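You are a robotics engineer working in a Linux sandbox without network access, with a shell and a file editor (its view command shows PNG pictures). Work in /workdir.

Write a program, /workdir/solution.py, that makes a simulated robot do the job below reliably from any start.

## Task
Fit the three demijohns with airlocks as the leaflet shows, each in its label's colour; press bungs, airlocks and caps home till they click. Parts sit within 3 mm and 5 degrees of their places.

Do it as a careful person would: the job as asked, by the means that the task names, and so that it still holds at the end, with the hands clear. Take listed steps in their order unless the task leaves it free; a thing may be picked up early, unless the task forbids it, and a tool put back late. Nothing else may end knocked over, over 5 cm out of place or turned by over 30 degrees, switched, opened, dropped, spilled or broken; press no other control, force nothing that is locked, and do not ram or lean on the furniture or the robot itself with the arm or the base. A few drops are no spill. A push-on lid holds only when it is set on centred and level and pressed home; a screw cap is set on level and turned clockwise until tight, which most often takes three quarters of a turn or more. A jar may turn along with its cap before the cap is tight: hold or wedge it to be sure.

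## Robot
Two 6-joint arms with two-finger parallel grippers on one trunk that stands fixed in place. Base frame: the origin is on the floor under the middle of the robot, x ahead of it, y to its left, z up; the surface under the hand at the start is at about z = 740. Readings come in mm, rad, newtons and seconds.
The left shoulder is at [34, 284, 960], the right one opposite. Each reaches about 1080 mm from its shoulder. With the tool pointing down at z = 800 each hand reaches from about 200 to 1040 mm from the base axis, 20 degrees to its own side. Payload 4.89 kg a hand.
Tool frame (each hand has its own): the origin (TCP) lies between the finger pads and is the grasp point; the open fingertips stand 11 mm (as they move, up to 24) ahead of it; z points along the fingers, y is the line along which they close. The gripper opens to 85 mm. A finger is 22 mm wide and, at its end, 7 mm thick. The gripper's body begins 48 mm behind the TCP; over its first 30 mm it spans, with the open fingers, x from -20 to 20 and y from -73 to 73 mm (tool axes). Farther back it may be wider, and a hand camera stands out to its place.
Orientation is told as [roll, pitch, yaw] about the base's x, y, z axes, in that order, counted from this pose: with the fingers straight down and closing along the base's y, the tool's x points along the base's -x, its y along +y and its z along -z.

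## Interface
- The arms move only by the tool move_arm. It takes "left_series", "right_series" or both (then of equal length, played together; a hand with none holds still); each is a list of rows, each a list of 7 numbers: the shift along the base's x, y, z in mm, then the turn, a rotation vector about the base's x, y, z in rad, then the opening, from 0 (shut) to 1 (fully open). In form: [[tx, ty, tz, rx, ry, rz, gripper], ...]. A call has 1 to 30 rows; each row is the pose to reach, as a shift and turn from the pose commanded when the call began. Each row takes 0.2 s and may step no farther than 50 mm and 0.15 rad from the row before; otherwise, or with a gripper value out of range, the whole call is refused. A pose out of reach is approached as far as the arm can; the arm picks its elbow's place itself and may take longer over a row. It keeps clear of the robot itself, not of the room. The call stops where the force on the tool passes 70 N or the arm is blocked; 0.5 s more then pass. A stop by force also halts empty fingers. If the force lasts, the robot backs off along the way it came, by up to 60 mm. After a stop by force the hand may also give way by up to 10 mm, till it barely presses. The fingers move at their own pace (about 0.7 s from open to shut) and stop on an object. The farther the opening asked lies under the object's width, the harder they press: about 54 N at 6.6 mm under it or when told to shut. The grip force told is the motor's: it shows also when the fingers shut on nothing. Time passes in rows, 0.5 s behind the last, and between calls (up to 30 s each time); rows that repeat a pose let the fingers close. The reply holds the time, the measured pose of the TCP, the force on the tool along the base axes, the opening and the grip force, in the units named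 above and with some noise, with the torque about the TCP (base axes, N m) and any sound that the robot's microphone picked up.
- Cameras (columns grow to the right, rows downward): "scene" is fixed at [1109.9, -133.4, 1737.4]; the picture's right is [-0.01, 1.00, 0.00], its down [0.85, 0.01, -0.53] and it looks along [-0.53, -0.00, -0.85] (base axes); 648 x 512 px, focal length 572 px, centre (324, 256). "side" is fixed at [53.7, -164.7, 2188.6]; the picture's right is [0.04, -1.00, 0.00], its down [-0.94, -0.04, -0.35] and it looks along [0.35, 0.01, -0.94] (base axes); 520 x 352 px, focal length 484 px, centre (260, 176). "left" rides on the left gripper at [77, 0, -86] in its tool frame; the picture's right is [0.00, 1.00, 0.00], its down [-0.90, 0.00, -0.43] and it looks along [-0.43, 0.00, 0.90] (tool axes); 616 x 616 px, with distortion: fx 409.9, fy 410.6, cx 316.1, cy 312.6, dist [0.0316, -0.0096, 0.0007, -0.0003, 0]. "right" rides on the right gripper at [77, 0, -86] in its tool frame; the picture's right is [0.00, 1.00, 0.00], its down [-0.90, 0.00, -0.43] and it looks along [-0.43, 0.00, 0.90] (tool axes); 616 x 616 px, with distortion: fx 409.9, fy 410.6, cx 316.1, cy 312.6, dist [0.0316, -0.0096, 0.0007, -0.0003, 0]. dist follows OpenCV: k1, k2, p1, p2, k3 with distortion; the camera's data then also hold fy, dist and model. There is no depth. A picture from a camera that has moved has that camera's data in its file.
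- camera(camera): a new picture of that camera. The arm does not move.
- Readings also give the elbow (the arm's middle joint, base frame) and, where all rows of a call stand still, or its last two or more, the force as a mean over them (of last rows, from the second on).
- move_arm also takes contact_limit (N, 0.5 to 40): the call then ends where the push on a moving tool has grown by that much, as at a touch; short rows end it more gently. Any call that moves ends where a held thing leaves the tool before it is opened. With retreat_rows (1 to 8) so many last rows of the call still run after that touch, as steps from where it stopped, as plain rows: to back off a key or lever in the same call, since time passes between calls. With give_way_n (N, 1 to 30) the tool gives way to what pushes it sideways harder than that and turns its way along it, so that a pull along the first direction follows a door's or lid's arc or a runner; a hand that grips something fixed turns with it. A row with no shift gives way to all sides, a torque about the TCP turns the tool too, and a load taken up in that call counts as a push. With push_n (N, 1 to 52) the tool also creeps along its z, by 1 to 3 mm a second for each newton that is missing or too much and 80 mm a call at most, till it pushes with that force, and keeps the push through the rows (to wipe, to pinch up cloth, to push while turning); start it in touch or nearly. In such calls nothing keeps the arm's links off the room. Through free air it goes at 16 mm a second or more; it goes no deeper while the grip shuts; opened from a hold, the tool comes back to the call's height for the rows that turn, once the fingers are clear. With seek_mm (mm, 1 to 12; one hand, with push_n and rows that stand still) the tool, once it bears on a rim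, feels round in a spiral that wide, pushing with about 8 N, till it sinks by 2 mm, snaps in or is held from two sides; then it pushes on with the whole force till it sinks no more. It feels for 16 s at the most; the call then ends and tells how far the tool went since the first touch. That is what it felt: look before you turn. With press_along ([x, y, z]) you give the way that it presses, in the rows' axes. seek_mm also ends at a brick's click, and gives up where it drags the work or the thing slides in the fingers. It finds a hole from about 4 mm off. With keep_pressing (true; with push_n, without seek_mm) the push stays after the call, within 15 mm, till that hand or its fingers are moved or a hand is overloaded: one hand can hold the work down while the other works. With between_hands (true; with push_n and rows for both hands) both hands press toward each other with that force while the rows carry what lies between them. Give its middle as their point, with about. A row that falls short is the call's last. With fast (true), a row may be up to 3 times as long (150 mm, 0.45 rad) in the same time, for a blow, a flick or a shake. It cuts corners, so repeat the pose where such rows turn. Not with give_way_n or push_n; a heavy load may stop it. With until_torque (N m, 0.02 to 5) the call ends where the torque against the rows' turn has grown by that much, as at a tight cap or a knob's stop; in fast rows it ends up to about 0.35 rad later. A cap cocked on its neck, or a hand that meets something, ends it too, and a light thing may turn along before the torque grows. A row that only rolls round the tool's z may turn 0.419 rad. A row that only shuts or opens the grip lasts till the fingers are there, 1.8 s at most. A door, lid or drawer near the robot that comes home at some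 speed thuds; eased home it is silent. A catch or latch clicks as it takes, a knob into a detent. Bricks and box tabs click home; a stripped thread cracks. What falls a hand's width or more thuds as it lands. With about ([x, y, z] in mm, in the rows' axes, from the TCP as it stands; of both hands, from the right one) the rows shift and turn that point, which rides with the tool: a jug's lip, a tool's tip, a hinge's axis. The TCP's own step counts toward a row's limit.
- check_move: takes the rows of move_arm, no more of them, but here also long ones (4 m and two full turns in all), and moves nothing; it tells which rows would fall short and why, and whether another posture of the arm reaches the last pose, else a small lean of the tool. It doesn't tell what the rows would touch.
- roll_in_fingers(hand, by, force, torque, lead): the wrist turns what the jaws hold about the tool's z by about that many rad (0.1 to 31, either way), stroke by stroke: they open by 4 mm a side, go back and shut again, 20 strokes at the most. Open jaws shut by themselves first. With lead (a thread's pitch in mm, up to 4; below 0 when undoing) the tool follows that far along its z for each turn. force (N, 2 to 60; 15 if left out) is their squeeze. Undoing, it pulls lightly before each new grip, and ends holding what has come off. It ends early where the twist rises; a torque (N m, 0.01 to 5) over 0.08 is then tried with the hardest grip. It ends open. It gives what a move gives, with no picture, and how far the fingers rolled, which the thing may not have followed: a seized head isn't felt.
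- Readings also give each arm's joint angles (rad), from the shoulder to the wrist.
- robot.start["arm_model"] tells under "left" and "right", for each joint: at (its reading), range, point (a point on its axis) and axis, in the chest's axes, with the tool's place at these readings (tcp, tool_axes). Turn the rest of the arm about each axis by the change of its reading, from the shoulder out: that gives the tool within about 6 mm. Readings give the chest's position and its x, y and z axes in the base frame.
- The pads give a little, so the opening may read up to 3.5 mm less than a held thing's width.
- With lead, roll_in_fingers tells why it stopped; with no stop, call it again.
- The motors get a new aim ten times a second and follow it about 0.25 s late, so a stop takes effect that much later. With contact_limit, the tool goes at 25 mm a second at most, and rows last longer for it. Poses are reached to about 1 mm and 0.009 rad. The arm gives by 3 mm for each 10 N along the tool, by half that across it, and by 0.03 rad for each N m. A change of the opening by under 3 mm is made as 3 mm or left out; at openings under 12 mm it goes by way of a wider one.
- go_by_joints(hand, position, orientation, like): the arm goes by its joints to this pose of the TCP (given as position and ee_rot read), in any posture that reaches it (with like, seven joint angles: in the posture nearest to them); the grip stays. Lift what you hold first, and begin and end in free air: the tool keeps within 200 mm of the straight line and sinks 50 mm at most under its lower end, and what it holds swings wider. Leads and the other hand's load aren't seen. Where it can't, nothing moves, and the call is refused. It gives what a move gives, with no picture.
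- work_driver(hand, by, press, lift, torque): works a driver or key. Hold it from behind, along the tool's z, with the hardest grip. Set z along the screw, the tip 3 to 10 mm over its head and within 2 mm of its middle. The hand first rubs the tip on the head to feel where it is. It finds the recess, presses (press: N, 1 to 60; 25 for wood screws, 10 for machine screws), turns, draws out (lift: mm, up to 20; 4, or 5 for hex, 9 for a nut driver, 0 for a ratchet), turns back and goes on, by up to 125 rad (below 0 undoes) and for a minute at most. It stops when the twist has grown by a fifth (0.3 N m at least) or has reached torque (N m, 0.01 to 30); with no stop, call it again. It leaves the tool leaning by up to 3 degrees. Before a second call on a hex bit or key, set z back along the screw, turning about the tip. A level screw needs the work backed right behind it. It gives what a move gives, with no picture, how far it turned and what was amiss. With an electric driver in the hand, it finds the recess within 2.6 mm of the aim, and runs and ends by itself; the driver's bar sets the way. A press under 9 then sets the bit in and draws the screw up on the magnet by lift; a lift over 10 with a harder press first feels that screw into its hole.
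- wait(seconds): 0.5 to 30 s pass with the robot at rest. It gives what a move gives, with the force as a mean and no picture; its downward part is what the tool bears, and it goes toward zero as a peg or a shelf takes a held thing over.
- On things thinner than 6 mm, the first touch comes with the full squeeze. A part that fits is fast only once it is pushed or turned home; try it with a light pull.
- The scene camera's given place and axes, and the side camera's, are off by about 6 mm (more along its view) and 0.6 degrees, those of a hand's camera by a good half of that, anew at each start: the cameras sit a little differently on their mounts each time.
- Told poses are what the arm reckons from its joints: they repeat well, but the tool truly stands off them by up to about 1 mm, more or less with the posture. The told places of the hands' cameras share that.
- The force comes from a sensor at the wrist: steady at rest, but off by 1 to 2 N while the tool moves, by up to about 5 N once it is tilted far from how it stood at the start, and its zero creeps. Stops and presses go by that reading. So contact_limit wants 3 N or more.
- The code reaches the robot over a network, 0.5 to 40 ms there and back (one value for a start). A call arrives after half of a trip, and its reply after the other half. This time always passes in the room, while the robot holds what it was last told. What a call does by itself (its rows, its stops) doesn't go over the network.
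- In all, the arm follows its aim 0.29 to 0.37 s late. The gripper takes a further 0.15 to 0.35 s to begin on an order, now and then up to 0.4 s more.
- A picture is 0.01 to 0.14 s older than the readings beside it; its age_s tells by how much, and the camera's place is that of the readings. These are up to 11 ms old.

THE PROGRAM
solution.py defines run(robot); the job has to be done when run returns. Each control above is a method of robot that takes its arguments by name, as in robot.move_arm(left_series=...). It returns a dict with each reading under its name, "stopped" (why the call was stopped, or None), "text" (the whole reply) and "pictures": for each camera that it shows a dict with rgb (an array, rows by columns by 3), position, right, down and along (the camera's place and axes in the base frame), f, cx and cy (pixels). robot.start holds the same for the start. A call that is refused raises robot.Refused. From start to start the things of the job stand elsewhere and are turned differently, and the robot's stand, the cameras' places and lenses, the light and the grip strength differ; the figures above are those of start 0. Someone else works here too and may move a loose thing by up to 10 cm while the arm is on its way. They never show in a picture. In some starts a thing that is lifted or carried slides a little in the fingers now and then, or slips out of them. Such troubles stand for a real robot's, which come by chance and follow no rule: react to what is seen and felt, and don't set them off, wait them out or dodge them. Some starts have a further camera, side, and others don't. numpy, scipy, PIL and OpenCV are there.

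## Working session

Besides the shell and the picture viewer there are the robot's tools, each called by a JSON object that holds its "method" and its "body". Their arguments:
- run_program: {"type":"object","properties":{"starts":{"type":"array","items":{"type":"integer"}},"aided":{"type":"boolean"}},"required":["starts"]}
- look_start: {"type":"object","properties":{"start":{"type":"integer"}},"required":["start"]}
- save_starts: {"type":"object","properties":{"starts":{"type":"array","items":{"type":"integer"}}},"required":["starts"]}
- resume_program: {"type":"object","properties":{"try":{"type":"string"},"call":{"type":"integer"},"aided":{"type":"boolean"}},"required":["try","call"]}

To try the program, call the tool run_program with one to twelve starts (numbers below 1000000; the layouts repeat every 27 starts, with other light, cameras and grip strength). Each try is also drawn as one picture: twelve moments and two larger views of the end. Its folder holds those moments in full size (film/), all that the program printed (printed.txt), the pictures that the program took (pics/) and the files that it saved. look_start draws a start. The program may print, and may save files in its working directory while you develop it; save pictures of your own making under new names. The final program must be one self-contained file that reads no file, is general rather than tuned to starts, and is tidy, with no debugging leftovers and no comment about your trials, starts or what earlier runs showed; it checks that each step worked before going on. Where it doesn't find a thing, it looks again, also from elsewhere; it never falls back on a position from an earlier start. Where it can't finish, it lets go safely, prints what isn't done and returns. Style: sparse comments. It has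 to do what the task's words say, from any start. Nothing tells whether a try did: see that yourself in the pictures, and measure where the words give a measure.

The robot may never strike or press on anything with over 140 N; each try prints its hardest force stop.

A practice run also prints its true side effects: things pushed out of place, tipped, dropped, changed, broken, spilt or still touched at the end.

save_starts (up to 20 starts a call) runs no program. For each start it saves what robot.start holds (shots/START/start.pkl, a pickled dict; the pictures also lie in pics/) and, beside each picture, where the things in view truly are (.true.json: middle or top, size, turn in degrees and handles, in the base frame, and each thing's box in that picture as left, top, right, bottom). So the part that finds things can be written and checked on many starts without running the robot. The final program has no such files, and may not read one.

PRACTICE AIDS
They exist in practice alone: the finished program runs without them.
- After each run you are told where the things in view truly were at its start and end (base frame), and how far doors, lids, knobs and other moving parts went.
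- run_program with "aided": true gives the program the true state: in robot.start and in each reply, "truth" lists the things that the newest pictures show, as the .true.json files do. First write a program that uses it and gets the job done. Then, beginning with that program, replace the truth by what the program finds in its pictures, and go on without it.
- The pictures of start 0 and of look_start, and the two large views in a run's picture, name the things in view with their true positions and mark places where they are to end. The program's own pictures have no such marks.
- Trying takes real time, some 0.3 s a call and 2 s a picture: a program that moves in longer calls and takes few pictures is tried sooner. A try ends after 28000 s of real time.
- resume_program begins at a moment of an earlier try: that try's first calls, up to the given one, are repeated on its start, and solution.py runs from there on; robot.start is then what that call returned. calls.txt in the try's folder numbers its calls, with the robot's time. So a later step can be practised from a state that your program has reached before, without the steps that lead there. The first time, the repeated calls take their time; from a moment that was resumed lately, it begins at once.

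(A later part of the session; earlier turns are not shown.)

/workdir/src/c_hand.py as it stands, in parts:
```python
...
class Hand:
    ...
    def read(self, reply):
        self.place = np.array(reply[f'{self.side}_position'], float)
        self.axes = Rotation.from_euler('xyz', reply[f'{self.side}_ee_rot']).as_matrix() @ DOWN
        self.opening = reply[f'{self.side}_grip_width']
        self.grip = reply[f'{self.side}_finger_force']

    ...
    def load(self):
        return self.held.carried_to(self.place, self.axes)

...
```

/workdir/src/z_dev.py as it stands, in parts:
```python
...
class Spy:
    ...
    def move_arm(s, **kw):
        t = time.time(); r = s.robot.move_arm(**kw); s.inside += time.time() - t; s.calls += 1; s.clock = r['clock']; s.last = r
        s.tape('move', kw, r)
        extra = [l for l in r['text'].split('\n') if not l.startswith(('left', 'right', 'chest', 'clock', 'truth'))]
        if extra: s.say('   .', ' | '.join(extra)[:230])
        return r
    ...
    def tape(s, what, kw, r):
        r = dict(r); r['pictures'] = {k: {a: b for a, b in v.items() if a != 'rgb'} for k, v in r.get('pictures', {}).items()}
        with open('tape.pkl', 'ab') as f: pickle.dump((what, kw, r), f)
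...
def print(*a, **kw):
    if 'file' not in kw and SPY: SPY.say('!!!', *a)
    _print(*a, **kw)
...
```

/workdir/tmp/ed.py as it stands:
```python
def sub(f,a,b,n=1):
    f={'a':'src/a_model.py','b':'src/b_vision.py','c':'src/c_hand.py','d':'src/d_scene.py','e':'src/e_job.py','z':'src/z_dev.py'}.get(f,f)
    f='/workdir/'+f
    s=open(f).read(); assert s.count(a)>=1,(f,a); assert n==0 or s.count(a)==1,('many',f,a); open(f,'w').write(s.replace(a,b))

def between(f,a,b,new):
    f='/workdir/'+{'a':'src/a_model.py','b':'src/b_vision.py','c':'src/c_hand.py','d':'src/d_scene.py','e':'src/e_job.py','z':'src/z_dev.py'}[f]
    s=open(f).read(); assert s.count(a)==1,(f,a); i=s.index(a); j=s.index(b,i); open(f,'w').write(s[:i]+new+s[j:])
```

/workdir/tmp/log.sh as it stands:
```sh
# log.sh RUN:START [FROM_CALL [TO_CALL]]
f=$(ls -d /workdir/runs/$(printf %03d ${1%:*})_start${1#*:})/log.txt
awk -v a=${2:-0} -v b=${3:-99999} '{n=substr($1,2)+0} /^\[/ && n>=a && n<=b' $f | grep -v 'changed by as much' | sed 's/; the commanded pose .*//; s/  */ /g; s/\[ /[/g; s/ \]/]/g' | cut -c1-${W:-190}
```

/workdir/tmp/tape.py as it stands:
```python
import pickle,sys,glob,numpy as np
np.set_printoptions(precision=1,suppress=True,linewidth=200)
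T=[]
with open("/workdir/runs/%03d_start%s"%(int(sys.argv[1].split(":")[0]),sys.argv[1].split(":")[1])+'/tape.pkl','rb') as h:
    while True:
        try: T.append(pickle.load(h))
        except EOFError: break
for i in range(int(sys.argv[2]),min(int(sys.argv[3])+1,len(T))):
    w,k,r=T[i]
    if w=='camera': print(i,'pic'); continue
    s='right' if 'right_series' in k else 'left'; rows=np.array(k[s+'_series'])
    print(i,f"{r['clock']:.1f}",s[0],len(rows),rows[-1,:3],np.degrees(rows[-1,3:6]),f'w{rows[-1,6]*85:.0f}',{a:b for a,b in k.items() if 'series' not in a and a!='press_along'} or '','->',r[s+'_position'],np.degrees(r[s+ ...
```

{"method": "run_program", "body": {"starts": [1,2,4,5,7,8,12,3], "aided": true}}

```text
start 1: the program ran to its end; ended at 873 s after 412 calls; force stops 1, the hardest at 70 N; side effects: none; picture: runs/015_start1/film.png
truly, at the start (base frame, mm): red neck collar middle [843.0, 191.0, 746.0], turned 26.0 degrees; bell float middle [955.0, 26.0, 755.0], turned -172.0 degrees; yellow neck collar middle [661.0, -60.0, 746.0], turned -13.0 degrees; bell float middle [671.0, 76.0, 755.0], turned 154.0 degrees; blue neck collar middle [889.0, -88.0, 746.0], turned 87.0 degrees; bell float middle [722.0, -393.0, 755.0], turned -63.0 degrees; red bung middle [587.0, 87.0, 754.0], turned 91.0 degrees; red airlock middle [613.0, -542.0, 759.0], turned -116.0 degrees; red dust cap middle [918.0, -452.0, 750.0], turned 178.0 degrees; yellow bung middle [759.0, 141.0, 754.0], turned 165.0 degrees; yellow airlock middle [701.0, -461.0, 759.0], turned -165.0 degrees; yellow dust cap middle [537.0, -399.0, 750.0], turned -21.0 degrees; blue bung middle [577.0, -155.0, 754.0], turned -140.0 degrees; blue airlock middle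 [912.0, -197.0, 759.0], turned -27.0 degrees; blue dust cap middle [504.0, -153.0, 750.0], turned -8.0 degrees; demijohn stand middle [770.0, -140.0, 827.0], turned -90.0 degrees
truly, at the end (base frame, mm): red neck collar middle [770.0, -20.0, 898.0], turned 26.0 degrees; bell float middle [770.0, -20.0, 964.0], turned -172.0 degrees; yellow neck collar middle [770.0, -141.0, 898.0], turned -13.0 degrees; bell float middle [770.0, -140.0, 964.0], turned 156.0 degrees; blue neck collar middle [770.0, -260.0, 898.0], turned 118.0 degrees; bell float middle [771.0, -257.0, 965.0], turned -62.0 degrees; red bung middle [770.0, -20.0, 914.0], turned 91.0 degrees; red airlock middle [770.0, -20.0, 942.0], turned -165.0 degrees; red dust cap middle [770.0, -20.0, 976.0], turned -152.0 degrees; yellow bung middle [770.0, -140.0, 914.0], turned 150.0 degrees; yellow airlock middle [770.0, -140.0, 942.0], turned -163.0 degrees; blue bung middle [770.0, -259.0, 915.0], turned -139.0 degrees; blue airlock middle [771.0, -258.0, 943.0], turned 165.0 degrees; blue dust cap middle [771.0, -256.0, 977.0], turned -13.0 degrees
Trying again: things keep changing
All three demijohns are fitted.
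calls 412 pics 104 clock 873 real 1156 in robot 947

start 2: the program ran to its end; ended at 646 s after 248 calls; force stops 0; side effects: none; picture: runs/015_start2/film.png
truly, at the start (base frame, mm): red neck collar middle [661.0, 281.0, 746.0], turned 144.0 degrees; bell float middle [472.0, 280.0, 755.0], turned -160.0 degrees; yellow neck collar middle [726.0, 128.0, 746.0], turned 101.0 degrees; bell float middle [481.0, -263.0, 755.0], turned -39.0 degrees; blue neck collar middle [536.0, -56.0, 746.0], turned 138.0 degrees; bell float middle [776.0, -54.0, 755.0], turned -180.0 degrees; red bung middle [778.0, 7.0, 754.0], turned 168.0 degrees; red airlock middle [864.0, -415.0, 759.0], turned 98.0 degrees; red dust cap middle [475.0, -402.0, 750.0], turned 153.0 degrees; yellow bung middle [527.0, 167.0, 754.0], turned -53.0 degrees; yellow airlock middle [554.0, -266.0, 759.0], turned -87.0 degrees; yellow dust cap middle [561.0, -479.0, 750.0], turned 129.0 degrees; blue bung middle [598.0, 138.0, 754.0], turned 50.0 degrees; blue airlock middle [644.0, -665.0, 759.0], turned 78.0 degrees; blue dust cap middle [545.0, -170.0, 750.0], turned 135.0 degrees; demijohn stand middle [670.0, -140.0, 827.0], turned -90.0 degrees
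truly, at the end (base frame, mm): red neck collar middle [671.0, -20.0, 898.0], turned 144.0 degrees; bell float middle [472.0, 280.0, 755.0], turned -160.0 degrees; yellow neck collar middle [670.0, -140.0, 898.0], turned 131.0 degrees; bell float middle [481.0, -263.0, 755.0], turned -39.0 degrees; blue neck collar middle [671.0, -259.0, 898.0], turned 137.0 degrees; bell float middle [776.0, -54.0, 755.0], turned -180.0 degrees; red bung middle [746.0, 75.0, 757.0], turned 51.0 degrees; red airlock middle [864.0, -415.0, 759.0], turned 98.0 degrees; red dust cap middle [475.0, -402.0, 750.0], turned 153.0 degrees; yellow bung middle [670.0, -140.0, 914.0], turned -52.0 degrees; yellow airlock middle [554.0, -266.0, 759.0], turned -87.0 degrees; yellow dust cap middle [561.0, -479.0, 750.0], turned 129.0 degrees; blue bung middle [670.0, -260.0, 914.0], turned 48.0 degrees; blue airlock middle [644.0, -665.0, 759.0], turned 78.0 degrees; blue dust cap middle [545.0, -170.0, 750.0], turned 135.0 degrees
Trying again: the red bung is not in the fingers
Trying again: the red bung is not between the fingers
Trying again: the red bung is not between the fingers
Trying again: the red bung is not between the fingers
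Trying again: the red bung is not between the fingers
Trying again: the red bung is not between the fingers
Trying again: the red bung is not between the fingers
Trying again: the red bung is not between the fingers
Trying again: the red bung is not between the fingers
Not done: red bung, red airlock, yellow airlock, blue airlock, red float, yellow float, blue float, red cap, yellow cap, blue cap
calls 248 pics 78 clock 646 real 816 in robot 597

start 4: the program ran to its end; ended at 923 s after 419 calls; force stops 0; side effects: none; picture: runs/015_start4/film.png
truly, at the start (base frame, mm): red neck collar middle [852.0, 143.0, 746.0], turned 131.0 degrees; bell float middle [508.0, 124.0, 755.0], turned 7.0 degrees; yellow neck collar middle [859.0, -59.0, 746.0], turned 157.0 degrees; bell float middle [830.0, 23.0, 755.0], turned 40.0 degrees; blue neck collar middle [720.0, 254.0, 746.0], turned -133.0 degrees; bell float middle [458.0, -346.0, 755.0], turned 58.0 degrees; red bung middle [562.0, 32.0, 754.0], turned 20.0 degrees; red airlock middle [681.0, -484.0, 759.0], turned -17.0 degrees; red dust cap middle [897.0, -216.0, 750.0], turned 116.0 degrees; yellow bung middle [621.0, -67.0, 754.0], turned 91.0 degrees; yellow airlock middle [589.0, -396.0, 759.0], turned 79.0 degrees; yellow dust cap middle [659.0, -564.0, 750.0], turned 136.0 degrees; blue bung middle [609.0, 270.0, 754.0], turned 3.0 degrees; blue airlock middle [898.0, -330.0, 759.0], turned -177.0 degrees; blue dust cap middle [576.0, -186.0, 750.0], turned 136.0 degrees; demijohn stand middle [720.0, -90.0, 827.0], turned -90.0 degrees
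truly, at the end (base frame, mm): red neck collar middle [720.0, 30.0, 898.0], turned 132.0 degrees; bell float middle [721.0, -90.0, 964.0], turned 8.0 degrees; yellow neck collar middle [720.0, -90.0, 898.0], turned 111.0 degrees; bell float middle [721.0, -210.0, 964.0], turned 116.0 degrees; blue neck collar middle [721.0, -211.0, 898.0], turned 138.0 degrees; red bung middle [720.0, 30.0, 914.0], turned 18.0 degrees; red airlock middle [720.0, 30.0, 942.0], turned 150.0 degrees; red dust cap middle [720.0, 30.0, 976.0], turned 174.0 degrees; yellow bung middle [720.0, -90.0, 914.0], turned 90.0 degrees; yellow airlock middle [720.0, -90.0, 942.0], turned -164.0 degrees; yellow dust cap middle [720.0, -90.0, 976.0], turned -179.0 degrees; blue bung middle [720.0, -210.0, 914.0], turned 3.0 degrees; blue airlock middle [720.0, -210.0, 942.0], turned 168.0 degrees; blue dust cap middle [720.0, -210.0, 976.0], turned 136.0 degrees
Trying again: the blue collar finds no seat
All three demijohns are fitted.
calls 419 pics 105 clock 923 real 1242 in robot 1018

start 5: the program ran to its end; ended at 163 s after 55 calls; force stops 0; side effects: none; picture: runs/015_start5/film.png
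truly, at the start (base frame, mm): red neck collar middle [580.0, 91.0, 746.0], turned -92.0 degrees; bell float middle [906.0, -250.0, 755.0], turned 24.0 degrees; yellow neck collar middle [887.0, -50.0, 746.0], turned -154.0 degrees; bell float middle [607.0, -113.0, 755.0], turned 129.0 degrees; blue neck collar middle [786.0, 148.0, 746.0], turned 110.0 degrees; bell float middle [679.0, -423.0, 755.0], turned -37.0 degrees; red bung middle [639.0, -55.0, 754.0], turned 48.0 degrees; red airlock middle [936.0, -372.0, 759.0], turned -126.0 degrees; red dust cap middle [521.0, -245.0, 750.0], turned -26.0 degrees; yellow bung middle [784.0, 259.0, 754.0], turned -12.0 degrees; yellow airlock middle [693.0, -507.0, 759.0], turned -127.0 degrees; yellow dust cap middle [1027.0, -394.0, 750.0], turned 35.0 degrees; blue bung middle [661.0, 37.0, 754.0], turned -104.0 degrees; blue airlock middle [645.0, -227.0, 759.0], turned -112.0 degrees; blue dust cap middle [519.0, -328.0, 750.0], turned 146.0 degrees; demijohn stand middle [770.0, -190.0, 827.0], turned -90.0 degrees
truly, at the end (base frame, mm): red neck collar middle [580.0, 91.0, 746.0], turned -92.0 degrees; bell float middle [906.0, -250.0, 755.0], turned 24.0 degrees; yellow neck collar middle [887.0, -50.0, 746.0], turned -154.0 degrees; bell float middle [607.0, -113.0, 755.0], turned 129.0 degrees; blue neck collar middle [786.0, 148.0, 746.0], turned 110.0 degrees; bell float middle [679.0, -423.0, 755.0], turned -37.0 degrees; red bung middle [639.0, -55.0, 754.0], turned 48.0 degrees; red airlock middle [936.0, -372.0, 759.0], turned -126.0 degrees; red dust cap middle [521.0, -245.0, 750.0], turned -26.0 degrees; yellow bung middle [784.0, 259.0, 754.0], turned -12.0 degrees; yellow airlock middle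 [693.0, -507.0, 759.0], turned -127.0 degrees; yellow dust cap middle [1027.0, -394.0, 750.0], turned 35.0 degrees; blue bung middle [661.0, 37.0, 754.0], turned -104.0 degrees; blue airlock middle [645.0, -227.0, 759.0], turned -112.0 degrees; blue dust cap middle [519.0, -328.0, 750.0], turned 146.0 degrees
Trying again: no free way for the right hand
Trying again: no free way for the right hand
Trying again: no free way for the right hand
Trying again: no free way for the right hand
Trying again: no free way for the right hand
Trying again: no free way for the right hand
Trying again: no free way for the right hand
Trying again: no free way for the right hand
Trying again: no free way for the right hand
Not done: red collar, yellow collar, blue collar, red bung, yellow bung, blue bung, red airlock, yellow airlock, blue airlock, red float, yellow float, blue float, red cap, yellow cap, blue cap
calls 55 pics 27 clock 163 real 316 in robot 140

start 7: the program ran to its end; ended at 158 s after 53 calls; force stops 0; side effects: none; picture: runs/015_start7/film.png
truly, at the start (base frame, mm): red neck collar middle [658.0, 228.0, 746.0], turned 70.0 degrees; bell float middle [512.0, -263.0, 755.0], turned 148.0 degrees; yellow neck collar middle [789.0, -152.0, 746.0], turned 84.0 degrees; bell float middle [781.0, -91.0, 755.0], turned -89.0 degrees; blue neck collar middle [778.0, 134.0, 746.0], turned -137.0 degrees; bell float middle [605.0, -520.0, 755.0], turned 94.0 degrees; red bung middle [571.0, 68.0, 754.0], turned -42.0 degrees; red airlock middle [402.0, -262.0, 759.0], turned -89.0 degrees; red dust cap middle [553.0, -365.0, 750.0], turned 78.0 degrees; yellow bung middle [833.0, 8.0, 754.0], turned -30.0 degrees; yellow airlock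 middle [619.0, -647.0, 759.0], turned 50.0 degrees; yellow dust cap middle [806.0, -345.0, 750.0], turned 61.0 degrees; blue bung middle [585.0, -18.0, 754.0], turned 97.0 degrees; blue airlock middle [650.0, -754.0, 759.0], turned -49.0 degrees; blue dust cap middle [419.0, -155.0, 750.0], turned -96.0 degrees; demijohn stand middle [670.0, -240.0, 827.0], turned -90.0 degrees
truly, at the end (base frame, mm): red neck collar middle [658.0, 228.0, 746.0], turned 70.0 degrees; bell float middle [512.0, -263.0, 755.0], turned 148.0 degrees; yellow neck collar middle [789.0, -152.0, 746.0], turned 84.0 degrees; bell float middle [781.0, -91.0, 755.0], turned -89.0 degrees; blue neck collar middle [778.0, 134.0, 746.0], turned -137.0 degrees; bell float middle [605.0, -520.0, 755.0], turned 94.0 degrees; red bung middle [571.0, 68.0, 754.0], turned -42.0 degrees; red airlock middle [402.0, -262.0, 759.0], turned -89.0 degrees; red dust cap middle [553.0, -365.0, 750.0], turned 78.0 degrees; yellow bung middle [833.0, 8.0, 754.0], turned -30.0 degrees; yellow airlock middle [619.0, -647.0, 759.0], turned 50.0 degrees; yellow dust cap middle [806.0, -345.0, 750.0], turned 61.0 degrees; blue bung middle [585.0, -18.0, 754.0], turned 97.0 degrees; blue airlock middle [650.0, -754.0, 759.0], turned -49.0 degrees; blue dust cap middle [419.0, -155.0, 750.0], turned -96.0 degrees
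Trying again: no free way for the right hand
Trying again: no free way for the right hand
Trying again: no free way for the right hand
Trying again: no free way for the right hand
Trying again: no free way for the right hand
Trying again: no free way for the right hand
Trying again: no free way for the right hand
Trying again: no free way for the right hand
Trying again: no free way for the right hand
Not done: red collar, yellow collar, blue collar, red bung, yellow bung, blue bung, red airlock, yellow airlock, blue airlock, red float, yellow float, blue float, red cap, yellow cap, blue cap
calls 53 pics 27 clock 139 real 306 in robot 137

start 8: the program ran to its end; ended at 1095 s after 507 calls; force stops 0; side effects: none; picture: runs/015_start8/film.png
truly, at the start (base frame, mm): red neck collar middle [589.0, 121.0, 746.0], turned -179.0 degrees; bell float middle [890.0, 94.0, 755.0], turned -102.0 degrees; yellow neck collar middle [932.0, -64.0, 746.0], turned -59.0 degrees; bell float middle [781.0, -412.0, 755.0], turned -57.0 degrees; blue neck collar middle [958.0, 126.0, 746.0], turned -94.0 degrees; bell float middle [725.0, -456.0, 755.0], turned -167.0 degrees; red bung middle [849.0, 183.0, 754.0], turned -10.0 degrees; red airlock middle [976.0, -395.0, 759.0], turned 19.0 degrees; red dust cap middle [963.0, -183.0, 750.0], turned 96.0 degrees; yellow bung middle [726.0, 112.0, 754.0], turned -75.0 degrees; yellow airlock middle [550.0, -393.0, 759.0], turned -42.0 degrees; yellow dust cap middle [723.0, -562.0, 750.0], turned 5.0 degrees; blue bung middle [633.0, -168.0, 754.0], turned -40.0 degrees; blue airlock middle [972.0, -270.0, 759.0], turned -10.0 degrees; blue dust cap middle [657.0, -368.0, 750.0], turned -176.0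 degrees
truly, at the end (base frame, mm): red neck collar middle [820.0, -20.0, 898.0], turned -179.0 degrees; bell float middle [820.0, -140.0, 964.0], turned -86.0 degrees; yellow neck collar middle [820.0, -140.0, 898.0], turned 96.0 degrees; bell float middle [820.0, -259.0, 964.0], turned -55.0 degrees; blue neck collar middle [820.0, -260.0, 898.0], turned -107.0 degrees; bell float middle [821.0, -20.0, 964.0], turned -137.0 degrees; red bung middle [820.0, -20.0, 914.0], turned -9.0 degrees; red airlock middle [820.0, -20.0, 942.0], turned -166.0 degrees; red dust cap middle [820.0, -20.0, 976.0], turned 5.0 degrees; yellow bung middle [820.0, -140.0, 914.0], turned -75.0 degrees; yellow airlock middle [820.0, -140.0, 942.0], turned 152.0 degrees; yellow dust cap middle [820.0, -140.0, 976.0], turned 8.0 degrees; blue bung middle [820.0, -260.0, 914.0], turned -42.0 degrees; blue airlock middle [820.0, -260.0, 942.0], turned -167.0 degrees; blue dust cap middle [820.0, -260.0, 976.0], turned -175.0 degrees
Trying again: the right hand fell short
Trying again: the red cap is not on the table
Trying again: the left hand fell short
Trying again: the left hand fell short
All three demijohns are fitted.
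calls 507 pics 132 clock 1095 real 1333 in robot 1113

start 12: the program ran to its end; ended at 618 s after 262 calls; force stops 1, the hardest at 70 N; side effects: none; picture: runs/015_start12/film.png
truly, at the start (base frame, mm): red neck collar middle [572.0, -139.0, 746.0], turned -164.0 degrees; bell float middle [897.0, -221.0, 755.0], turned -63.0 degrees; yellow neck collar middle [738.0, 206.0, 746.0], turned -93.0 degrees; bell float middle [597.0, -231.0, 755.0], turned -27.0 degrees; blue neck collar middle [606.0, 204.0, 746.0], turned 51.0 degrees; bell float middle [892.0, -73.0, 755.0], turned -91.0 degrees; red bung middle [547.0, 8.0, 754.0], turned -65.0 degrees; red airlock middle [934.0, -437.0, 759.0], turned 110.0 degrees; red dust cap middle [617.0, -474.0, 750.0], turned -68.0 degrees; yellow bung middle [438.0, 33.0, 754.0], turned -115.0 degrees; yellow airlock middle [475.0, -412.0, 759.0], turned -168.0 degrees; yellow dust cap middle [740.0, -424.0, 750.0], turned 177.0 degrees; blue bung middle [936.0, 153.0, 754.0], turned -166.0 degrees; blue airlock middle [667.0, -634.0, 759.0], turned 162.0 degrees; blue dust cap middle [529.0, -307.0, 750.0], turned -169.0 degrees; demijohn stand middle [770.0, -140.0, 827.0], turned -90.0 degrees
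truly, at the end (base frame, mm): red neck collar middle [771.0, -20.0, 898.0], turned -119.0 degrees; bell float middle [897.0, -221.0, 755.0], turned -63.0 degrees; yellow neck collar middle [770.0, -140.0, 898.0], turned -123.0 degrees; bell float middle [597.0, -231.0, 755.0], turned -27.0 degrees; blue neck collar middle [769.0, -260.0, 898.0], turned 50.0 degrees; bell float middle [450.0, -100.0, 755.0], turned -136.0 degrees; red bung middle [770.0, -20.0, 914.0], turned -66.0 degrees; red airlock middle [934.0, -437.0, 759.0], turned 110.0 degrees; red dust cap middle [617.0, -474.0, 750.0], turned -68.0 degrees; yellow bung middle [770.0, -140.0, 914.0], turned -114.0 degrees; yellow airlock middle [475.0, -412.0, 759.0], turned -168.0 degrees; yellow dust cap middle [740.0, -424.0, 750.0], turned 177.0 degrees; blue bung middle [770.0, -260.0, 914.0], turned 179.0 degrees; blue airlock middle [561.0, -766.0, 759.0], turned -143.0 degrees; blue dust cap middle [529.0, -307.0, 750.0], turned -169.0 degrees
Trying again: the red bung is not between the fingers
Trying again: the blue airlock is not in the fingers
Trying again: there is no free grasp of the blue airlock
Trying again: there is no free grasp of the blue airlock
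Trying again: there is no free grasp of the blue airlock
Trying again: there is no free grasp of the blue airlock
Trying again: there is no free grasp of the blue airlock
Trying again: there is no free grasp of the blue airlock
Trying again: there is no free grasp of the blue airlock
Trying again: there is no free grasp of the blue airlock
Not done: red airlock, yellow airlock, blue airlock, red float, yellow float, blue float, red cap, yellow cap, blue cap
calls 262 pics 83 clock 618 real 820 in robot 599

start 3: the program ran to its end; ended at 832 s after 405 calls; force stops 0; side effects: none; picture: runs/015_start3/film.png
truly, at the start (base frame, mm): red neck collar middle [787.0, 89.0, 746.0], turned -26.0 degrees; bell float middle [610.0, -229.0, 755.0], turned -95.0 degrees; yellow neck collar middle [935.0, 4.0, 746.0], turned -136.0 degrees; bell float middle [553.0, -58.0, 755.0], turned -160.0 degrees; blue neck collar middle [630.0, -42.0, 746.0], turned -1.0 degrees; bell float middle [882.0, -268.0, 755.0], turned 156.0 degrees; red bung middle [649.0, 202.0, 754.0], turned -59.0 degrees; red airlock middle [514.0, -327.0, 759.0], turned -172.0 degrees; red dust cap middle [575.0, -627.0, 750.0], turned -77.0 degrees; yellow bung middle [617.0, 137.0, 754.0], turned 9.0 degrees; yellow airlock middle [873.0, -717.0, 759.0], turned 90.0 degrees; yellow dust cap middle [883.0, -390.0, 750.0], turned -72.0 degrees; blue bung middle [617.0, 68.0, 754.0], turned 138.0 degrees; blue airlock middle [726.0, -511.0, 759.0], turned -115.0 degrees; blue dust cap middle [605.0, -504.0, 750.0], turned 36.0 degrees
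truly, at the end (base frame, mm): red neck collar middle [769.0, -120.0, 898.0], turned -26.0 degrees; bell float middle [771.0, -360.0, 964.0], turned -96.0 degrees; yellow neck collar middle [770.0, -240.0, 898.0], turned -166.0 degrees; bell float middle [771.0, -240.0, 964.0], turned -161.0 degrees; blue neck collar middle [770.0, -360.0, 898.0], turned -165.0 degrees; bell float middle [770.0, -120.0, 964.0], turned -128.0 degrees; red bung middle [770.0, -120.0, 914.0], turned -59.0 degrees; red airlock middle [770.0, -120.0, 942.0], turned -166.0 degrees; red dust cap middle [770.0, -120.0, 976.0], turned -76.0 degrees; yellow bung middle [770.0, -240.0, 914.0], turned -7.0 degrees; yellow airlock middle [770.0, -240.0, 942.0], turned -153.0 degrees; yellow dust cap middle [770.0, -240.0, 976.0], turned 4.0 degrees; blue bung middle [770.0, -360.0, 914.0], turned 93.0 degrees; blue airlock middle [770.0, -360.0, 942.0], turned 180.0 degrees; blue dust cap middle [770.0, -360.0, 976.0], turned 38.0 degrees
All three demijohns are fitted.
calls 405 pics 101 clock 832 real 1111 in robot 948
```

```bash
cd /workdir; tail -n 25 tmp/mon.txt | awk 'NR%4==0'; echo ---5; bash tmp/log.sh 15:5 0 40 | tail -32; echo ---7;  bash tmp/log.sh 15:7 25 42 | grep -v '^\S* \S* \S*  *\(red\|blue\|yel\|whi\)' | tail -12
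```

```text
---5
[0 p0 0s] found right 0.74/490 [774.4 -189.5] 0.2 err [4.4 0.5] 0.2
[4 p1 12s] stand right 0.88/59 [775.8 -188.] 0.0
[6 p2 16s] stand right 0.71/395 [775.1 -187.9] 0.2 err [5.1 2.1] 0.2
[8 p3 21s] stand right 0.73/280 [769.5 -188.5] 0.3
[11 p4 30s] stand left 0.83/42 [775. -193.3] 0.4
[13 p5 34s] stand left 0.91/47 [770.7 -196.6] 0.9
[16 p6 41s] stand right 0.88/65 [775.9 -181.4] 0.1
[18 p7 45s] stand right 0.85/26 [771.2 -192.1] 0.1
[20 p8 50s] stand right 0.65/585 [770.6 -190.4] 0.2 err [0.6 -0.4] 0.2
[25 p10 63s] stand right 0.95/36 [777. -194.5] 0.2
[29 p12 70s] stand right 0.97/28 [780.8 -190.4] 0.1 err [10.8 -0.4] 0.1
[31 p13 74s] stand right 0.98/42 [766.8 -190.4] 0.0 err [-3.2 -0.4] 0.0
[33 p14 79s] calibrated right [0.7 -0.6 4.4] [1.5 -1.6 1.5] (43, 0.0752379294138592)
[38 p15 93s] stand left 0.97/27 [772.5 -187.2] 0.3 err [2.5 2.8] 0.3
[40 p16 97s] stand left 0.93/68 [769.6 -187.2] 0.3 err [-0.4 2.8] 0.3
---7
[26 p11 65s] stand right 0.93/31 [674. -236.3] -0.2
[28 p12 69s] stand right 0.82/42 [669.4 -234.1] -0.3
[30 p13 74s] stand right 0.72/84 [663.6 -236.3] 0.5
[32 p14 77s] stand right 0.73/97 [669.4 -239.7] 0.2
[32 p14 77s] calibrated right [-2.2 2.3 5.6] [-3. 0.9 -0.2] (41, 0.13601545178747187)tail: cannot open 'tmp/mon.txt' for reading: No such file or directory
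```

```bash
cd /workdir && grep -n -B14 -A6 'things keep' runs/015_start1/log.txt | sed 's/  */ /g' | cut -c1-200; grep -n -B8 -A12 'hardest\|70 N' runs/015_start1/log.txt | sed 's/  */ /g' | cut -c1-250 | head -60
```

```text
52-[59 p22 164s] stand right 0.69/235 [ 769.5 -137.2] 0.5 err [-0.5 2.8] 0.5
53-[60 p22 169s] grasp right [890.9 -95.9 764. ] hover [ 0. 0. 195.] z [-1.8 6.8 -7.1] x [ 1.8 -6.8 -7.1] gap 10 held [ 8. 0. 17.4] err [ 0.2 -1.5 0. ] tilt 0/0
54-[62 p23 177s] at grasp 0.86/203 0.82 [889.2 -87.1 746. ] err [0.2 0.9 0. ] tilt 0/0
55-[68 p24 186s] hold 0.88/189 moved [ 0.7 0.3 -0. ] 0.1deg err [ 0.8 -0. 0.1] tilt 1/0 w 52.4 18.7
56-[68 p24 186s] stand right 0.82/26 [ 771. -139.6] -0.1
57-[69 p24 188s] lay right [ 555.6 -277.9 763.9] hover [140.6 -81.1 193. ] z [-6.1 3.5 -7.1] x [ 6.1 -3.5 -7.1] gap 19 held [ 8.1 0.3 17.1] 
58-[71 p24 201s] . stopped in row 5 (right hand): the force on the tool changed by as much as was asked; the commanded pose now lies on the row's line, as far along as the tool got
59-[75 p25 206s] stand right 0.88/24 [ 770.3 -139.9] 0.2
60-[77 p26 210s] stand right 0.98/66 [ 767.2 -140.3] -0.0 err [-2.8 -0.3] -0.0
61-[79 p27 214s] stand right 0.95/70 [ 766.7 -140.3] -0.0 err [-3.3 -0.3] -0.0
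62-[81 p28 217s] stand right 0.95/53 [ 771.9 -144.1] -0.0 err [ 1.9 -4.1] -0.0
63-[83 p29 221s] stand right 0.93/64 [ 765.6 -139.9] -0.0 err [-4.4 0.1] -0.0
64-[85 p30 225s] stand right 0.97/76 [ 771.7 -139.9] 0.1 err [1.7 0.1] 0.1
65-[87 p31 230s] stand right 0.97/65 [ 772.5 -139.8] -0.0 err [2.5 0.2] -0.0
66:[87 p31 230s] !!! Trying again: things keep changing
67-[88 p32 230s] stand right 0.97/66 [ 772.5 -139.8] -0.0 err [2.5 0.2] -0.0
68-[90 p33 236s] stand right 0.96/51 [ 772.8 -140.8] 0.1 err [ 2.8 -0.8] 0.1
69-[92 p34 238s] stand right 0.98/40 [ 772.7 -140.8] 0.1 err [ 2.7 -0.8] 0.1
70-[93 p34 241s] grasp right [ 550. -275.5 761.9] hover [ 0. 0. 105.] z [ 0. 0. -10.] x [-9.7 -2.6 0. ] gap 41 held [ 0. 0. 15.9] fits err [0. 0.5 0. ] tilt 0/0
71-[95 p35 246s] at grasp 0.82/236 1.0 [ 550. -275.2 746. ] err [-0. 0.8 0. ] tilt 0/0
72-[100 p36 252s] hold 0.79/235 moved [-0.4 0.3 0.4] 0.0deg err [ 0.7 0.2 -0.2] tilt 0/0 w 54.0 21.0
150-[219 p62 472s] mouth right 0.89/91 [ 769.5 -139.5] 0.1 err [-0.5 0.5] 0.1
151-[221 p62 474s] aimed off [-0.1 0.5 22.3]
152-[222 p62 476s] . stopped in row 8 (right hand): the force on the tool changed by as much as was asked; the commanded pose now lies on the row's line, as far along as the tool got
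153-[222 p62 476s] descended 1.0 8.4 14.0 F [0.7, 0.0, 1.4] w 38.1 34.3
154-[223 p62 478s] pushed 4.1 F [-3.7, -2.2, 16.4] w 38.1 34.6
155-[228 p63 483s] stand right 0.72/444 [ 769.8 -139.3] 0.2 err [-0.2 0.7] 0.2
156-[231 p63 489s] . stopped in row 9 (right hand): the force on the tool changed by as much as was asked; the commanded pose now lies on the row's line, as far along as the tool got
157-[231 p63 489s] touched 1.0 6.2 F [0.3, 0.3, 0.9] w 24.1 0.0
158:[232 p63 491s] . heard: snap | stops so far: 1, the hardest at 70 N | stopped in row 5 (right hand): the force on the tool passed its limit at 70 N (the readings are from after the stop); the commanded pose is now the measured one
159-[232 p63 491s] pressed -0.1 click F [0.7, -0.5, 3.8] w 23.5 0.1
160:[233 p63 492s] . stops so far: 1, the hardest at 70 N
161:[234 p63 494s] . stops so far: 1, the hardest at 70 N
162-[234 p63 494s] ===== airlock blue real 699 in robot 513
163:[235 p63 501s] . stops so far: 1, the hardest at 70 N
164:[237 p64 503s] . stops so far: 1, the hardest at 70 N
165-[237 p64 503s] grasp right [476.4 -10.8 768.4] hover [ 0.5 18.1 102.6] z [-0.1 -2.6 -9.7] x [-0.2 -9.7 2.6] gap 39 held [12. 0. 12.9] fits err [ 0.1 -0.7 0. ] tilt 90/90
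166:[238 p64 508s] . stops so far: 1, the hardest at 70 N
167-[239 p65 508s] at grasp 0.87/177 0.66 [475.7 -25.7 759. ] err [-0.3 -0.7 0. ] tilt 90/90
168:[240 p65 510s] . stops so far: 1, the hardest at 70 N
169:[241 p65 511s] . stops so far: 1, the hardest at 70 N
170:[242 p65 512s] . stops so far: 1, the hardest at 70 N
171:[243 p65 517s] . stops so far: 1, the hardest at 70 N
172-[244 p66 517s] hold 0.79/171 moved [-0.9 0.1 0.9] -0.1deg err [0.7 0.4 0.2] tilt 0/1 w 37.2 29.6
173-[244 p66 517s] stand right 0.63/278 [ 771.5 -139.8] 0.3 err [1.5 0.2] 0.3
174:[245 p66 518s] . stops so far: 1, the hardest at 70 N
175-[245 p66 518s] seat right [ 762.4 -259.9 956.1] hover [-67.6 0. 44.1] z [ 9.7 0. -2.6] x [-2.6 0. -9.7] gap 27 held [11.1 0.1 13.1] 
176:[246 p66 522s] . stops so far: 1, the hardest at 70 N
177-[247 p67 522s] hold 0.78/173 moved [-0.1 -0. 0.1] -0.0deg err [1.2 0.1 0.4] tilt 0/1 w 37.2 29.6
178-[247 p67 522s] mouth right 0.82/176 [ 772.7 -139. ] 0.3 err [2.7 1. ] 0.3
179:[248 p67 523s] . stops so far: 1, the hardest at 70 N
180-[248 p67 523s] aimed off [ 0.1 -0.3 23.4]
181:[249 p67 524s] . stops so far: 1, the hardest at 70 N | stopped in row 4 (right hand): the force on the tool changed by as much as was asked; the commanded pose now lies on the row's line, as far along as the tool got
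182-[249 p67 524s] descended 1.0 19.2 20.0 F [2.6, 2.0, 2.2] w 37.2 29.9
183:[250 p67 532s] . the right tool went since the first touch: [-3.3, -0.4, -35.1] | heard: snap | stops so far: 1, the hardest at 70 N | stopped in row 5 (right hand): it sank and bears again, or is held from two sides; the commanded pose is now th
184-[250 p67 532s] pushed -15.8 click F [-0.6, 4.0, 5.3] w 37.2 30.9
185:[251 p67 534s] . stops so far: 1, the hardest at 70 N
186:[252 p67 535s] . stops so far: 1, the hardest at 70 N
187:[253 p67 537s] . stops so far: 1, the hardest at 70 N
188-[253 p67 537s] ===== airlock yellow real 761 in robot 574
189:[254 p67 541s] . stops so far: 1, the hardest at 70 N
190-[255 p68 541s] stand right 0.93/81 [ 769.5 -139.1] 0.0
191:[256 p68 543s] . stops so far: 1, the hardest at 70 N
192-[256 p68 543s] grasp right [ 715.1 -456.8 768.4] hover [ 57.4 15.9 257.2] z [-2.5 -0.7 -9.7] x [-9.3 -2.6 2.6] gap 13 held [12. 0. 12.9] fits err [-0.3 0.2 0. ] tilt 90/90
193:[257 p68 555s] . stops so far: 1, the hardest at 70 N
194-[258 p69 555s] at grasp 0.89/173 0.65 [ 700.6 -460.5 759. ] err [-0.4 0.5 0. ] tilt 90/90
195:[259 p69 556s] . stops so far: 1, the hardest at 70 N
196:[260 p69 557s] . stops so far: 1, the hardest at 70 N
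197:[261 p69 560s] . stops so far: 1, the hardest at 70 N
198:[262 p69 564s] . stops so far: 1, the hardest at 70 N
199-[263 p70 564s] hold 0.81/177 moved [-0.6 0.3 0.5] -0.1deg err [ 0.8 0.4 -0.1] tilt 0/1 w 37.5 34.4
200-[263 p70 564s] stand right 0.62/665 [ 772.8 -140.2] 0.4 err [ 2.8 -0.2] 0.4
201:[264 p70 566s] . stops so far: 1, the hardest at 70 N
202-[264 p70 566s] seat right [ 763.4 -143.1 956.5] hover [-186.4 -49.9 78.5] z [ 9.3 2.5 -2.6] x [-2.5 -0.7 -9.6] gap 27 held [11.4 0.3 13.3] 
203:[265 p70 574s] . stops so far: 1, the hardest at 70 N
204-[266 p71 574s] hold 0.87/175 moved [ 0.1 -0.1 -0.2] -0.0deg err [1.3 0.5 0.3] tilt 0/0 w 37.5 33.7
205-[266 p71 574s] mouth right 0.83/175 [ 772.9 -138.7] 0.4 err [2.9 1.3] 0.4
206:[267 p71 576s] . stops so far: 1, the hardest at 70 N
207-[267 p71 576s] aimed off [ 0.1 -0.2 23.6]
208:[268 p71 577s] . stops so far: 1, the hardest at 70 N | stopped in row 5 (right hand): the force on the tool changed by as much as was asked; the commanded pose now lies on the row's line, as far along as the tool got
209-[268 p71 577s] descended 1.0 19.0 20.0 F [2.2, 2.3, 2.1] w 37.5 34.8
```

```bash
cd /workdir && python - <<'E'
exec(open('tmp/ed.py').read())
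sub('z',"if not l.startswith(('left', 'right', 'chest', 'clock', 'truth'))]","if not l.startswith(('left', 'right', 'chest', 'clock', 'truth', 'stops so far', 'hardest press'))]")
sub('tmp/log.sh',"grep -v 'changed by as much'","grep -v 'changed by as much' | grep -v '\\. stops so far: [^|]*$'")
E
cat > tmp/tr.py <<'E'
# tr.py RUN:START name : truth of a thing over time
import pickle,sys
r,s=sys.argv[1].split(':'); T=[]
with open("/workdir/runs/%03d_start%s/tape.pkl"%(int(r),s),'rb') as h:
    while True:
        try: T.append(pickle.load(h))
        except EOFError: break
last=None
for i,(w,k,r) in enumerate(T):
    for t in r.get('truth') or []:
        if t['name']==sys.argv[2] and w!='move':
            cur=(tuple(t['centre']),t['tilt'])
            if cur!=last: print(i,*cur,t['yaw'])
            last=cur
E
python tmp/tr.py 15:1 'blue bung' | tail -8;  python tmp/tr.py 15:1 'blue airlock' | tail -5; python tmp/tr.py 15:1 'blue dust cap' | tail -3; grep -n '=====' runs/015_start1/log.txt | cut -c1-60; bash tmp/log.sh 15:1 140 185 | head -40
```

```text
0 (577.0, -155.0, 754.0) 0 -140.0
159 (770.0, -261.0, 989.0) 0 -139.0
162 (769.0, -260.0, 941.0) 1 -139.0
169 (770.0, -260.0, 920.0) 2 -139.0
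178 (770.0, -260.0, 914.0) 0 -139.0
393 (770.0, -259.0, 915.0) 3 -139.0
57 (476.0, -25.0, 759.0) 90 179.0
244 (703.0, -260.0, 986.0) 1 168.0
247 (772.0, -260.0, 968.0) 1 168.0
255 (770.0, -260.0, 942.0) 0 167.0
393 (771.0, -258.0, 943.0) 3 165.0
368 (769.0, -260.0, 1002.0) 0 -7.0
375 (770.0, -260.0, 976.0) 0 -13.0
393 (771.0, -256.0, 977.0) 3 -13.0
51:[57 p21 152s] ===== collar blue real 269 in robot 141
80:[110 p38 267s] ===== collar yellow real 425 in robot 264
92:[129 p43 304s] ===== collar red real 466 in robot 299
104:[148 p48 343s] ===== bung blue real 505 in robot 335
123:[176 p53 397s] ===== bung yellow real 564 in robot 389
142:[206 p58 448s] ===== bung red real 627 in robot 449
162:[234 p63 494s] ===== airlock blue real 699 in robot 513
188:[253 p67 537s] ===== airlock yellow real 761 in robot 57
215:[272 p71 586s] ===== airlock red real 822 in robot 632
241:[291 p75 633s] ===== float blue real 877 in robot 685
269:[313 p81 673s] ===== float yellow real 923 in robot 726
294:[332 p86 712s] ===== float red real 968 in robot 767
321:[353 p91 757s] ===== cap blue real 1014 in robot 811
349:[373 p95 794s] ===== cap yellow real 1063 in robot 859
375:[391 p99 828s] ===== cap red real 1108 in robot 901
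[140 p46 331s] hold 0.71/230 moved [0. -0.5 0.1] 0.2deg err [-0.9 -0.2 0.4] tilt 0/1 w 54.0 19.5
[140 p46 331s] stand left 0.75/344 [769.5 -140.3] -0.0 err [-0.5 -0.3] -0.0
[141 p46 333s] seat left [769.1 -19.8 913.9] hover [-0.2 -0. 78.] z [0. 0. -10.] x [-10. 0. -0.] gap 25 held [-0.5 -0.5 15.9] 
[143 p47 335s] hold 0.70/230 moved [-0.1 -0. 0.] -0.0deg err [-0.3 -0.1 0.6] tilt 0/0 w 54.0 19.7
[143 p47 335s] mouth left 0.66/125 [769.8 -140.4] -0.0 err [-0.2 -0.4] -0.0
[143 p47 335s] aimed off [-0.1 0.2 28.]
[144 p47 339s] descended 1.0 0.6 22.0 F [-0.4, -0.3, 0.9] w 54.0 19.6
[148 p48 343s] ===== bung blue real 505 in robot 335
[151 p49 353s] stand right 0.91/69 [771.6 -140.1] 0.1 err [1.6 -0.1] 0.1
[152 p49 356s] grasp right [577.6 -154.8 777.9] hover [0. 0. 175.] z [0. 0. -10.] x [-10. 0. 0.] gap 44 held [0. 0. 23.9] fits err [0.6 0.2 0.] tilt 0/0
[154 p50 363s] at grasp 0.83/152 1.0 [577.2 -154.7 754.] err [0.2 0.3 0.] tilt 0/0
[159 p51 371s] hold 0.52/116 moved [-0.6 0.2 1.] 1.3deg err [0.3 0. -0.6] tilt 1/0 w 34.4 17.1
[159 p51 371s] stand right 0.78/341 [769.4 -139.8] 0.0 err [-0.6 0.2] 0.0
[160 p51 373s] seat right [769. -260. 938.2] hover [-0.9 0. 76.] z [0.2 0. -10.] x [-10. 0. -0.2] gap 40 held [-0.1 0.2 24.2] 
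[162 p52 375s] hold 0.65/140 moved [-0.5 -0.1 0.3] -1.3deg err [0.8 0.3 -1.2] tilt 1/1 w 36.4 24.9
[162 p52 375s] mouth right 0.88/92 [769.6 -139.4] 0.0 err [-0.4 0.6] 0.0
[162 p52 375s] aimed off [0.5 -0.3 25.6]
[163 p52 378s] descended 1.0 8.7 14.0 F [0.1, 0.0, 0.7] w 37.2 32.1
[164 p52 380s] pushed 4.3 F [-0.9, 0.7, 16.8] w 37.2 32.6
[169 p53 385s] stand right 0.69/393 [769.9 -139.4] 0.1 err [-0.1 0.6] 0.1
[172 p53 392s] touched 1.0 5.8 F [-0.9, -0.7, 1.1] w 24.4 0.0
[173 p53 393s] . heard: snap
[173 p53 393s] pressed -0.4 click F [-3.6, -0.3, 40.0] w 25.2 4.9
[174 p53 394s] . stopped in row 3 (right hand): the held thing left the tool
[176 p53 397s] ===== bung yellow real 564 in robot 389
[178 p54 400s] stand right 0.89/51 [769.5 -139.3] 0.2 err [-0.5 0.7] 0.2
[179 p54 402s] grasp right [759.1 141.5 780.1] hover [-40.3 -23.3 208.9] z [2.2 1.3 -9.7] x [-8.4 -4.8 -2.6] gap 23 held [6. 0. 25.4] fits err [0.8 0.9 0.] tilt 0/0
[181 p55 412s] at grasp 0.84/154 1.0 [758.4 141.7 754.] err [-0.6 0.7 0.] tilt 0/0
```

```bash
cd /workdir && W=230 bash tmp/log.sh 15:1 366 395; python tmp/tape.py 15:1 370 393 | cut -c1-230
```

```text
[366 p94 783s] seat right [770.4 -259.8 992.3] hover [0.2 0. 76.] z [-0. 0. -10.] x [-10. -0. 0.] gap 37 held [0.4 0.3 16.8] 
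[368 p95 785s] hold 0.85/185 moved [0.1 -0. -0.1] 0.0deg err [0.7 0.3 -0.4] tilt 0/0 w 45.1 38.9
[368 p95 785s] mouth right 0.68/238 [770. -139.4] 0.1 err [0. 0.6] 0.1
[368 p95 785s] aimed off [-0.1 -0.3 26.1]
[369 p95 789s] descended 1.0 0.3 7.0 F [-0.2, 0.7, 1.2] w 45.1 39.0
[370 p95 790s] . heard: snap | stops so far: 1, the hardest at 70 N
[370 p95 790s] pushed -7.4 click F [-1.3, 0.6, 32.3] w 44.5 35.8
[373 p95 794s] ===== cap yellow real 1063 in robot 859
[375 p96 798s] stand right 0.89/27 [771.6 -141.8] 0.2
[376 p96 799s] grasp right [537.2 -399.3 765.8] hover [0. 0. 155.] z [0. 0. -10.] x [-10. 0. 0.] gap 43 held [0. 0. 15.3] fits err [0.2 -0.3 0.5] tilt 0/0
[378 p97 806s] at grasp 0.86/190 1.0 [537. -399.1 750.5] err [0. -0.1 0.5] tilt 0/0
[383 p98 815s] hold 0.81/186 moved [-0.4 0.3 1.1] -0.0deg err [0.7 0.8 -0.9] tilt 0/0 w 45.1 39.1
[383 p98 815s] stand right 0.75/1087 [770. -139.4] 0.1 err [-0. 0.6] 0.1
[384 p98 816s] seat right [769. -139.7 991.4] hover [0.2 0. 76.] z [-0. -0. -10.] x [-10. 0. 0.] gap 36 held [-1.1 0.3 15.9] 
[386 p99 819s] hold 0.86/186 moved [-0.1 0. 0.1] -0.0deg err [0.2 0.2 -1.1] tilt 0/0 w 45.1 39.5
[386 p99 819s] mouth right 0.66/243 [770. -139.5] 0.1 err [0. 0.5] 0.1
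[386 p99 819s] aimed off [0.4 -0.1 26.5]
[387 p99 822s] descended 1.0 0.5 7.0 F [-0.3, 0.1, 1.4] w 45.1 39.6
[388 p99 824s] . heard: snap | stops so far: 1, the hardest at 70 N
[388 p99 824s] pushed -7.6 click F [-1.2, 0.1, 32.5] w 44.8 37.2
[391 p99 828s] ===== cap red real 1108 in robot 901
[393 p100 830s] stand right 0.91/24 [771.1 -142.6] -0.0
370 790.4 r 5 [0. 0. 0.] [0. 0. 0.] w37 {'push_n': 45} -> [771.1, -259.3, 984.8] [-0.2 -0.5  0. ] F [-1.3, 0.6, 32.3] 44.5 35.8  snap
371 791.8 r 1 [ 0.   0.  16.6] [0. 0. 0.] w56  -> [770.4, -259.7, 984.2] [-0.4  0.  -0.1] F [-0.3, 0.7, -0.1] 56.8 0.0  
372 793.0 r 3 [ 0.   0.  34.1] [0. 0. 0.] w56  -> [770.1, -259.8, 1017.8] [-0.4  0.   0. ] F [-0.4, 0.1, 0.0] 56.8 0.1  
373 794.4 r 4 [ 0.4  0.  50.5] [ 0.4  0.2 -0. ] w56  -> [770.6, -259.8, 1069.4] [0.1 0.2 0. ] F [-0.3, 0.2, -0.1] 56.8 0.1  
374 797.7 r 12 [-233.5 -139.6 -148.6] [-0.1 -0.2  0. ] w60  -> [537.5, -399.7, 920.6] [0.1 0.2 0. ] F [-0.2, 0.2, 0.3] 60.8 0.0  
375 pic
376 799.2 r 2 [-0.3  0.4  0.2] [-0.1 -0.2  0. ] w60  -> [537.4, -399.6, 920.5] [0.1 0.2 0. ] F [-0.2, 0.7, 0.1] 60.8 0.0  
377 806.0 r 6 [  -0.2    0.3 -154.7] [0. 0. 0.] w60 {'contact_limit': 7.0} -> [536.4, -398.7, 765.3] [0.1 0.2 0. ] F [-0.2, 0.1, 0.8] 60.8 0.1  
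378 pic
379 808.0 r 1 [0. 0. 0.] [0. 0. 0.] w37  -> [536.4, -398.7, 765.6] [0.1 0.2 0. ] F [-0.1, 0.5, 0.5] 45.1 39.9  
380 809.2 r 3 [ 0.   0.  35.2] [0. 0. 0.] w37  -> [536.6, -398.9, 800.9] [0.1 0.2 0. ] F [-0.4, 0.4, -0.2] 45.1 39.7  
381 811.0 r 6 [  0.6  -0.4 119.9] [-0.1 -0.2  0. ] w37  -> [536.9, -399.2, 920.9] [ 0.  -0.2  0. ] F [-0.4, 0.0, 0.1] 45.1 39.1  
382 814.8 r 15 [232.4 259.7 145.4] [ 0.   0.5 -0. ] w37  -> [770.0, -139.5, 1066.0] [-0.1  0.4 -0.1] F [-0.8, 0.4, -0.2] 45.1 39.1  
383 pic
384 816.5 r 2 [-0.8 -0.2  1.4] [ 0.1 -0.1  0.1] w37  -> [768.8, -140.0, 1067.3] [-0.1  0.3 -0.1] F [-0.6, 0.2, 0.0] 45.1 39.3  
385 819.1 r 2 [  0.2   0.3 -49.9] [0. 0. 0.] w37 {'contact_limit': 7.0} -> [769.3, -139.8, 1018.0] [-0.1  0.3 -0.1] F [-0.2, -0.2, 0.6] 45.1 39.5  
386 pic
387 822.4 r 13 [ -0.4   0.1 -31.5] [0.  0.  0.1] w37 {'contact_limit': 4} -> [769.4, -139.6, 992.0] [-0.1  0.3 -0.1] F [-0.3, 0.1, 1.4] 45.1 39.6 STOP 
388 824.0 r 5 [0. 0. 0.] [0. 0. 0.] w37 {'push_n': 45} -> [769.8, -139.4, 983.9] [ 0.1 -0.8 -0.2] F [-1.2, 0.1, 32.5] 44.8 37.2  snap
389 825.4 r 1 [ 0.   0.  16.6] [0. 0. 0.] w56  -> [769.1, -139.2, 982.9] [-0.3  0.2  0.3] F [-0.2, 0.4, 0.0] 56.3 0.1  
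390 826.6 r 3 [ 0.   0.  34.5] [0. 0. 0.] w56  -> [768.5, -139.4, 1017.5] [-0.3  0.1  0.3] F [0.2, 0.6, -0.2] 56.3 0.0  
391 827.8 r 3 [ 0.7 -0.3 49.9] [ 0.3  0.1 -0.3] w56  -> [769.8, -139.9, 1067.9] [ 0.1  0.3 -0.2] F [-0.2, 0.4, 0.6] 56.3 0.1  
392 830.5 r 9 [  86.8 -312.   -33. ] [ -0.1 -15.3   0.2] w60  -> [856.6, -452.5, 1035.0] [  0.4 -15.   -0.1] F [0.2, 1.2, 0.0] 60.5 0.1  
393 pic
```

```bash
cd /workdir && python - <<'E'
import pickle
T=[]
with open("runs/015_start1/tape.pkl",'rb') as h:
    while True:
        try: T.append(pickle.load(h))
        except EOFError: break
for i in range(360,len(T)):
    w,k,r=T[i]
    if w=='camera': print(i,[(t['name'],[int(c) for c in t['centre']],t['tilt']) for t in r['truth'] if t['name'] in('blue dust cap','blue bung','demijohn stand','blue neck collar')])
print([t for t in T[393][2]['truth'] if 'blue bung' in t['name']])
E
ls runs/015_start1 runs/015_start1/film; sed -n 385,395p runs/015_start1/calls.txt | cut -c1-200
```

```text
365 [('blue neck collar', [770, -260, 898], 0), ('blue bung', [770, -260, 914], 0), ('blue dust cap', [770, -261, 1051], 0), ('demijohn stand', [770, -140, 827], 0)]
368 [('blue neck collar', [770, -260, 898], 0), ('blue bung', [770, -260, 914], 0), ('blue dust cap', [769, -260, 1002], 0), ('demijohn stand', [770, -140, 827], 0)]
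375 [('blue neck collar', [770, -260, 898], 0), ('blue bung', [770, -260, 914], 0), ('blue dust cap', [770, -260, 976], 0)]
378 [('blue neck collar', [770, -260, 898], 0), ('blue bung', [770, -260, 914], 0), ('blue dust cap', [770, -260, 976], 0)]
383 [('blue neck collar', [770, -260, 898], 0), ('blue bung', [770, -260, 914], 0), ('blue dust cap', [770, -260, 976], 0), ('demijohn stand', [770, -140, 827], 0)]
386 [('blue neck collar', [770, -260, 898], 0), ('blue bung', [770, -260, 914], 0), ('blue dust cap', [770, -260, 976], 0), ('demijohn stand', [770, -140, 827], 0)]
393 [('blue neck collar', [770, -260, 898], 0), ('blue bung', [770, -259, 915], 3), ('blue dust cap', [771, -256, 977], 3)]
395 [('blue neck collar', [770, -260, 898], 0), ('blue bung', [770, -259, 915], 3), ('blue dust cap', [771, -256, 977], 3)]
398 [('blue neck collar', [770, -260, 898], 0), ('blue bung', [770, -259, 915], 3), ('blue dust cap', [771, -256, 977], 3)]
403 [('blue neck collar', [770, -260, 898], 0), ('blue bung', [770, -259, 915], 3), ('blue dust cap', [771, -256, 977], 3), ('demijohn stand', [770, -140, 827], 0)]
406 [('blue neck collar', [770, -260, 898], 0), ('blue bung', [770, -259, 915], 3), ('blue dust cap', [771, -256, 977], 3), ('demijohn stand', [770, -140, 827], 0)]
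[{'name': 'blue bung', 'centre': [770.0, -259.0, 915.0], 'size': [38.0, 38.0, 28.0], 'yaw': -139.0, 'tilt': 3, 'foot_top_z': [900.0, 930.0]}]
runs/015_start1:
calls.txt
film
film.png
log.txt
pics
printed.txt
room.png
solution.py
states.pkl
tape.pkl

runs/015_start1/film:
00_0s.png
01_26s.png
02_54s.png
03_116s.png
04_164s.png
05_210s.png
06_264s.png
07_333s.png
08_414s.png
09_584s.png
10_736s.png
11_873s.png
385 819.1 s move_arm
386 819.1 s camera
387 822.4 s move_arm
388 824.0 s move_arm
389 825.4 s move_arm
390 826.6 s move_arm
391 827.8 s move_arm
392 830.5 s move_arm
393 830.5 s camera
394 832.5 s move_arm
395 832.5 s camera
```

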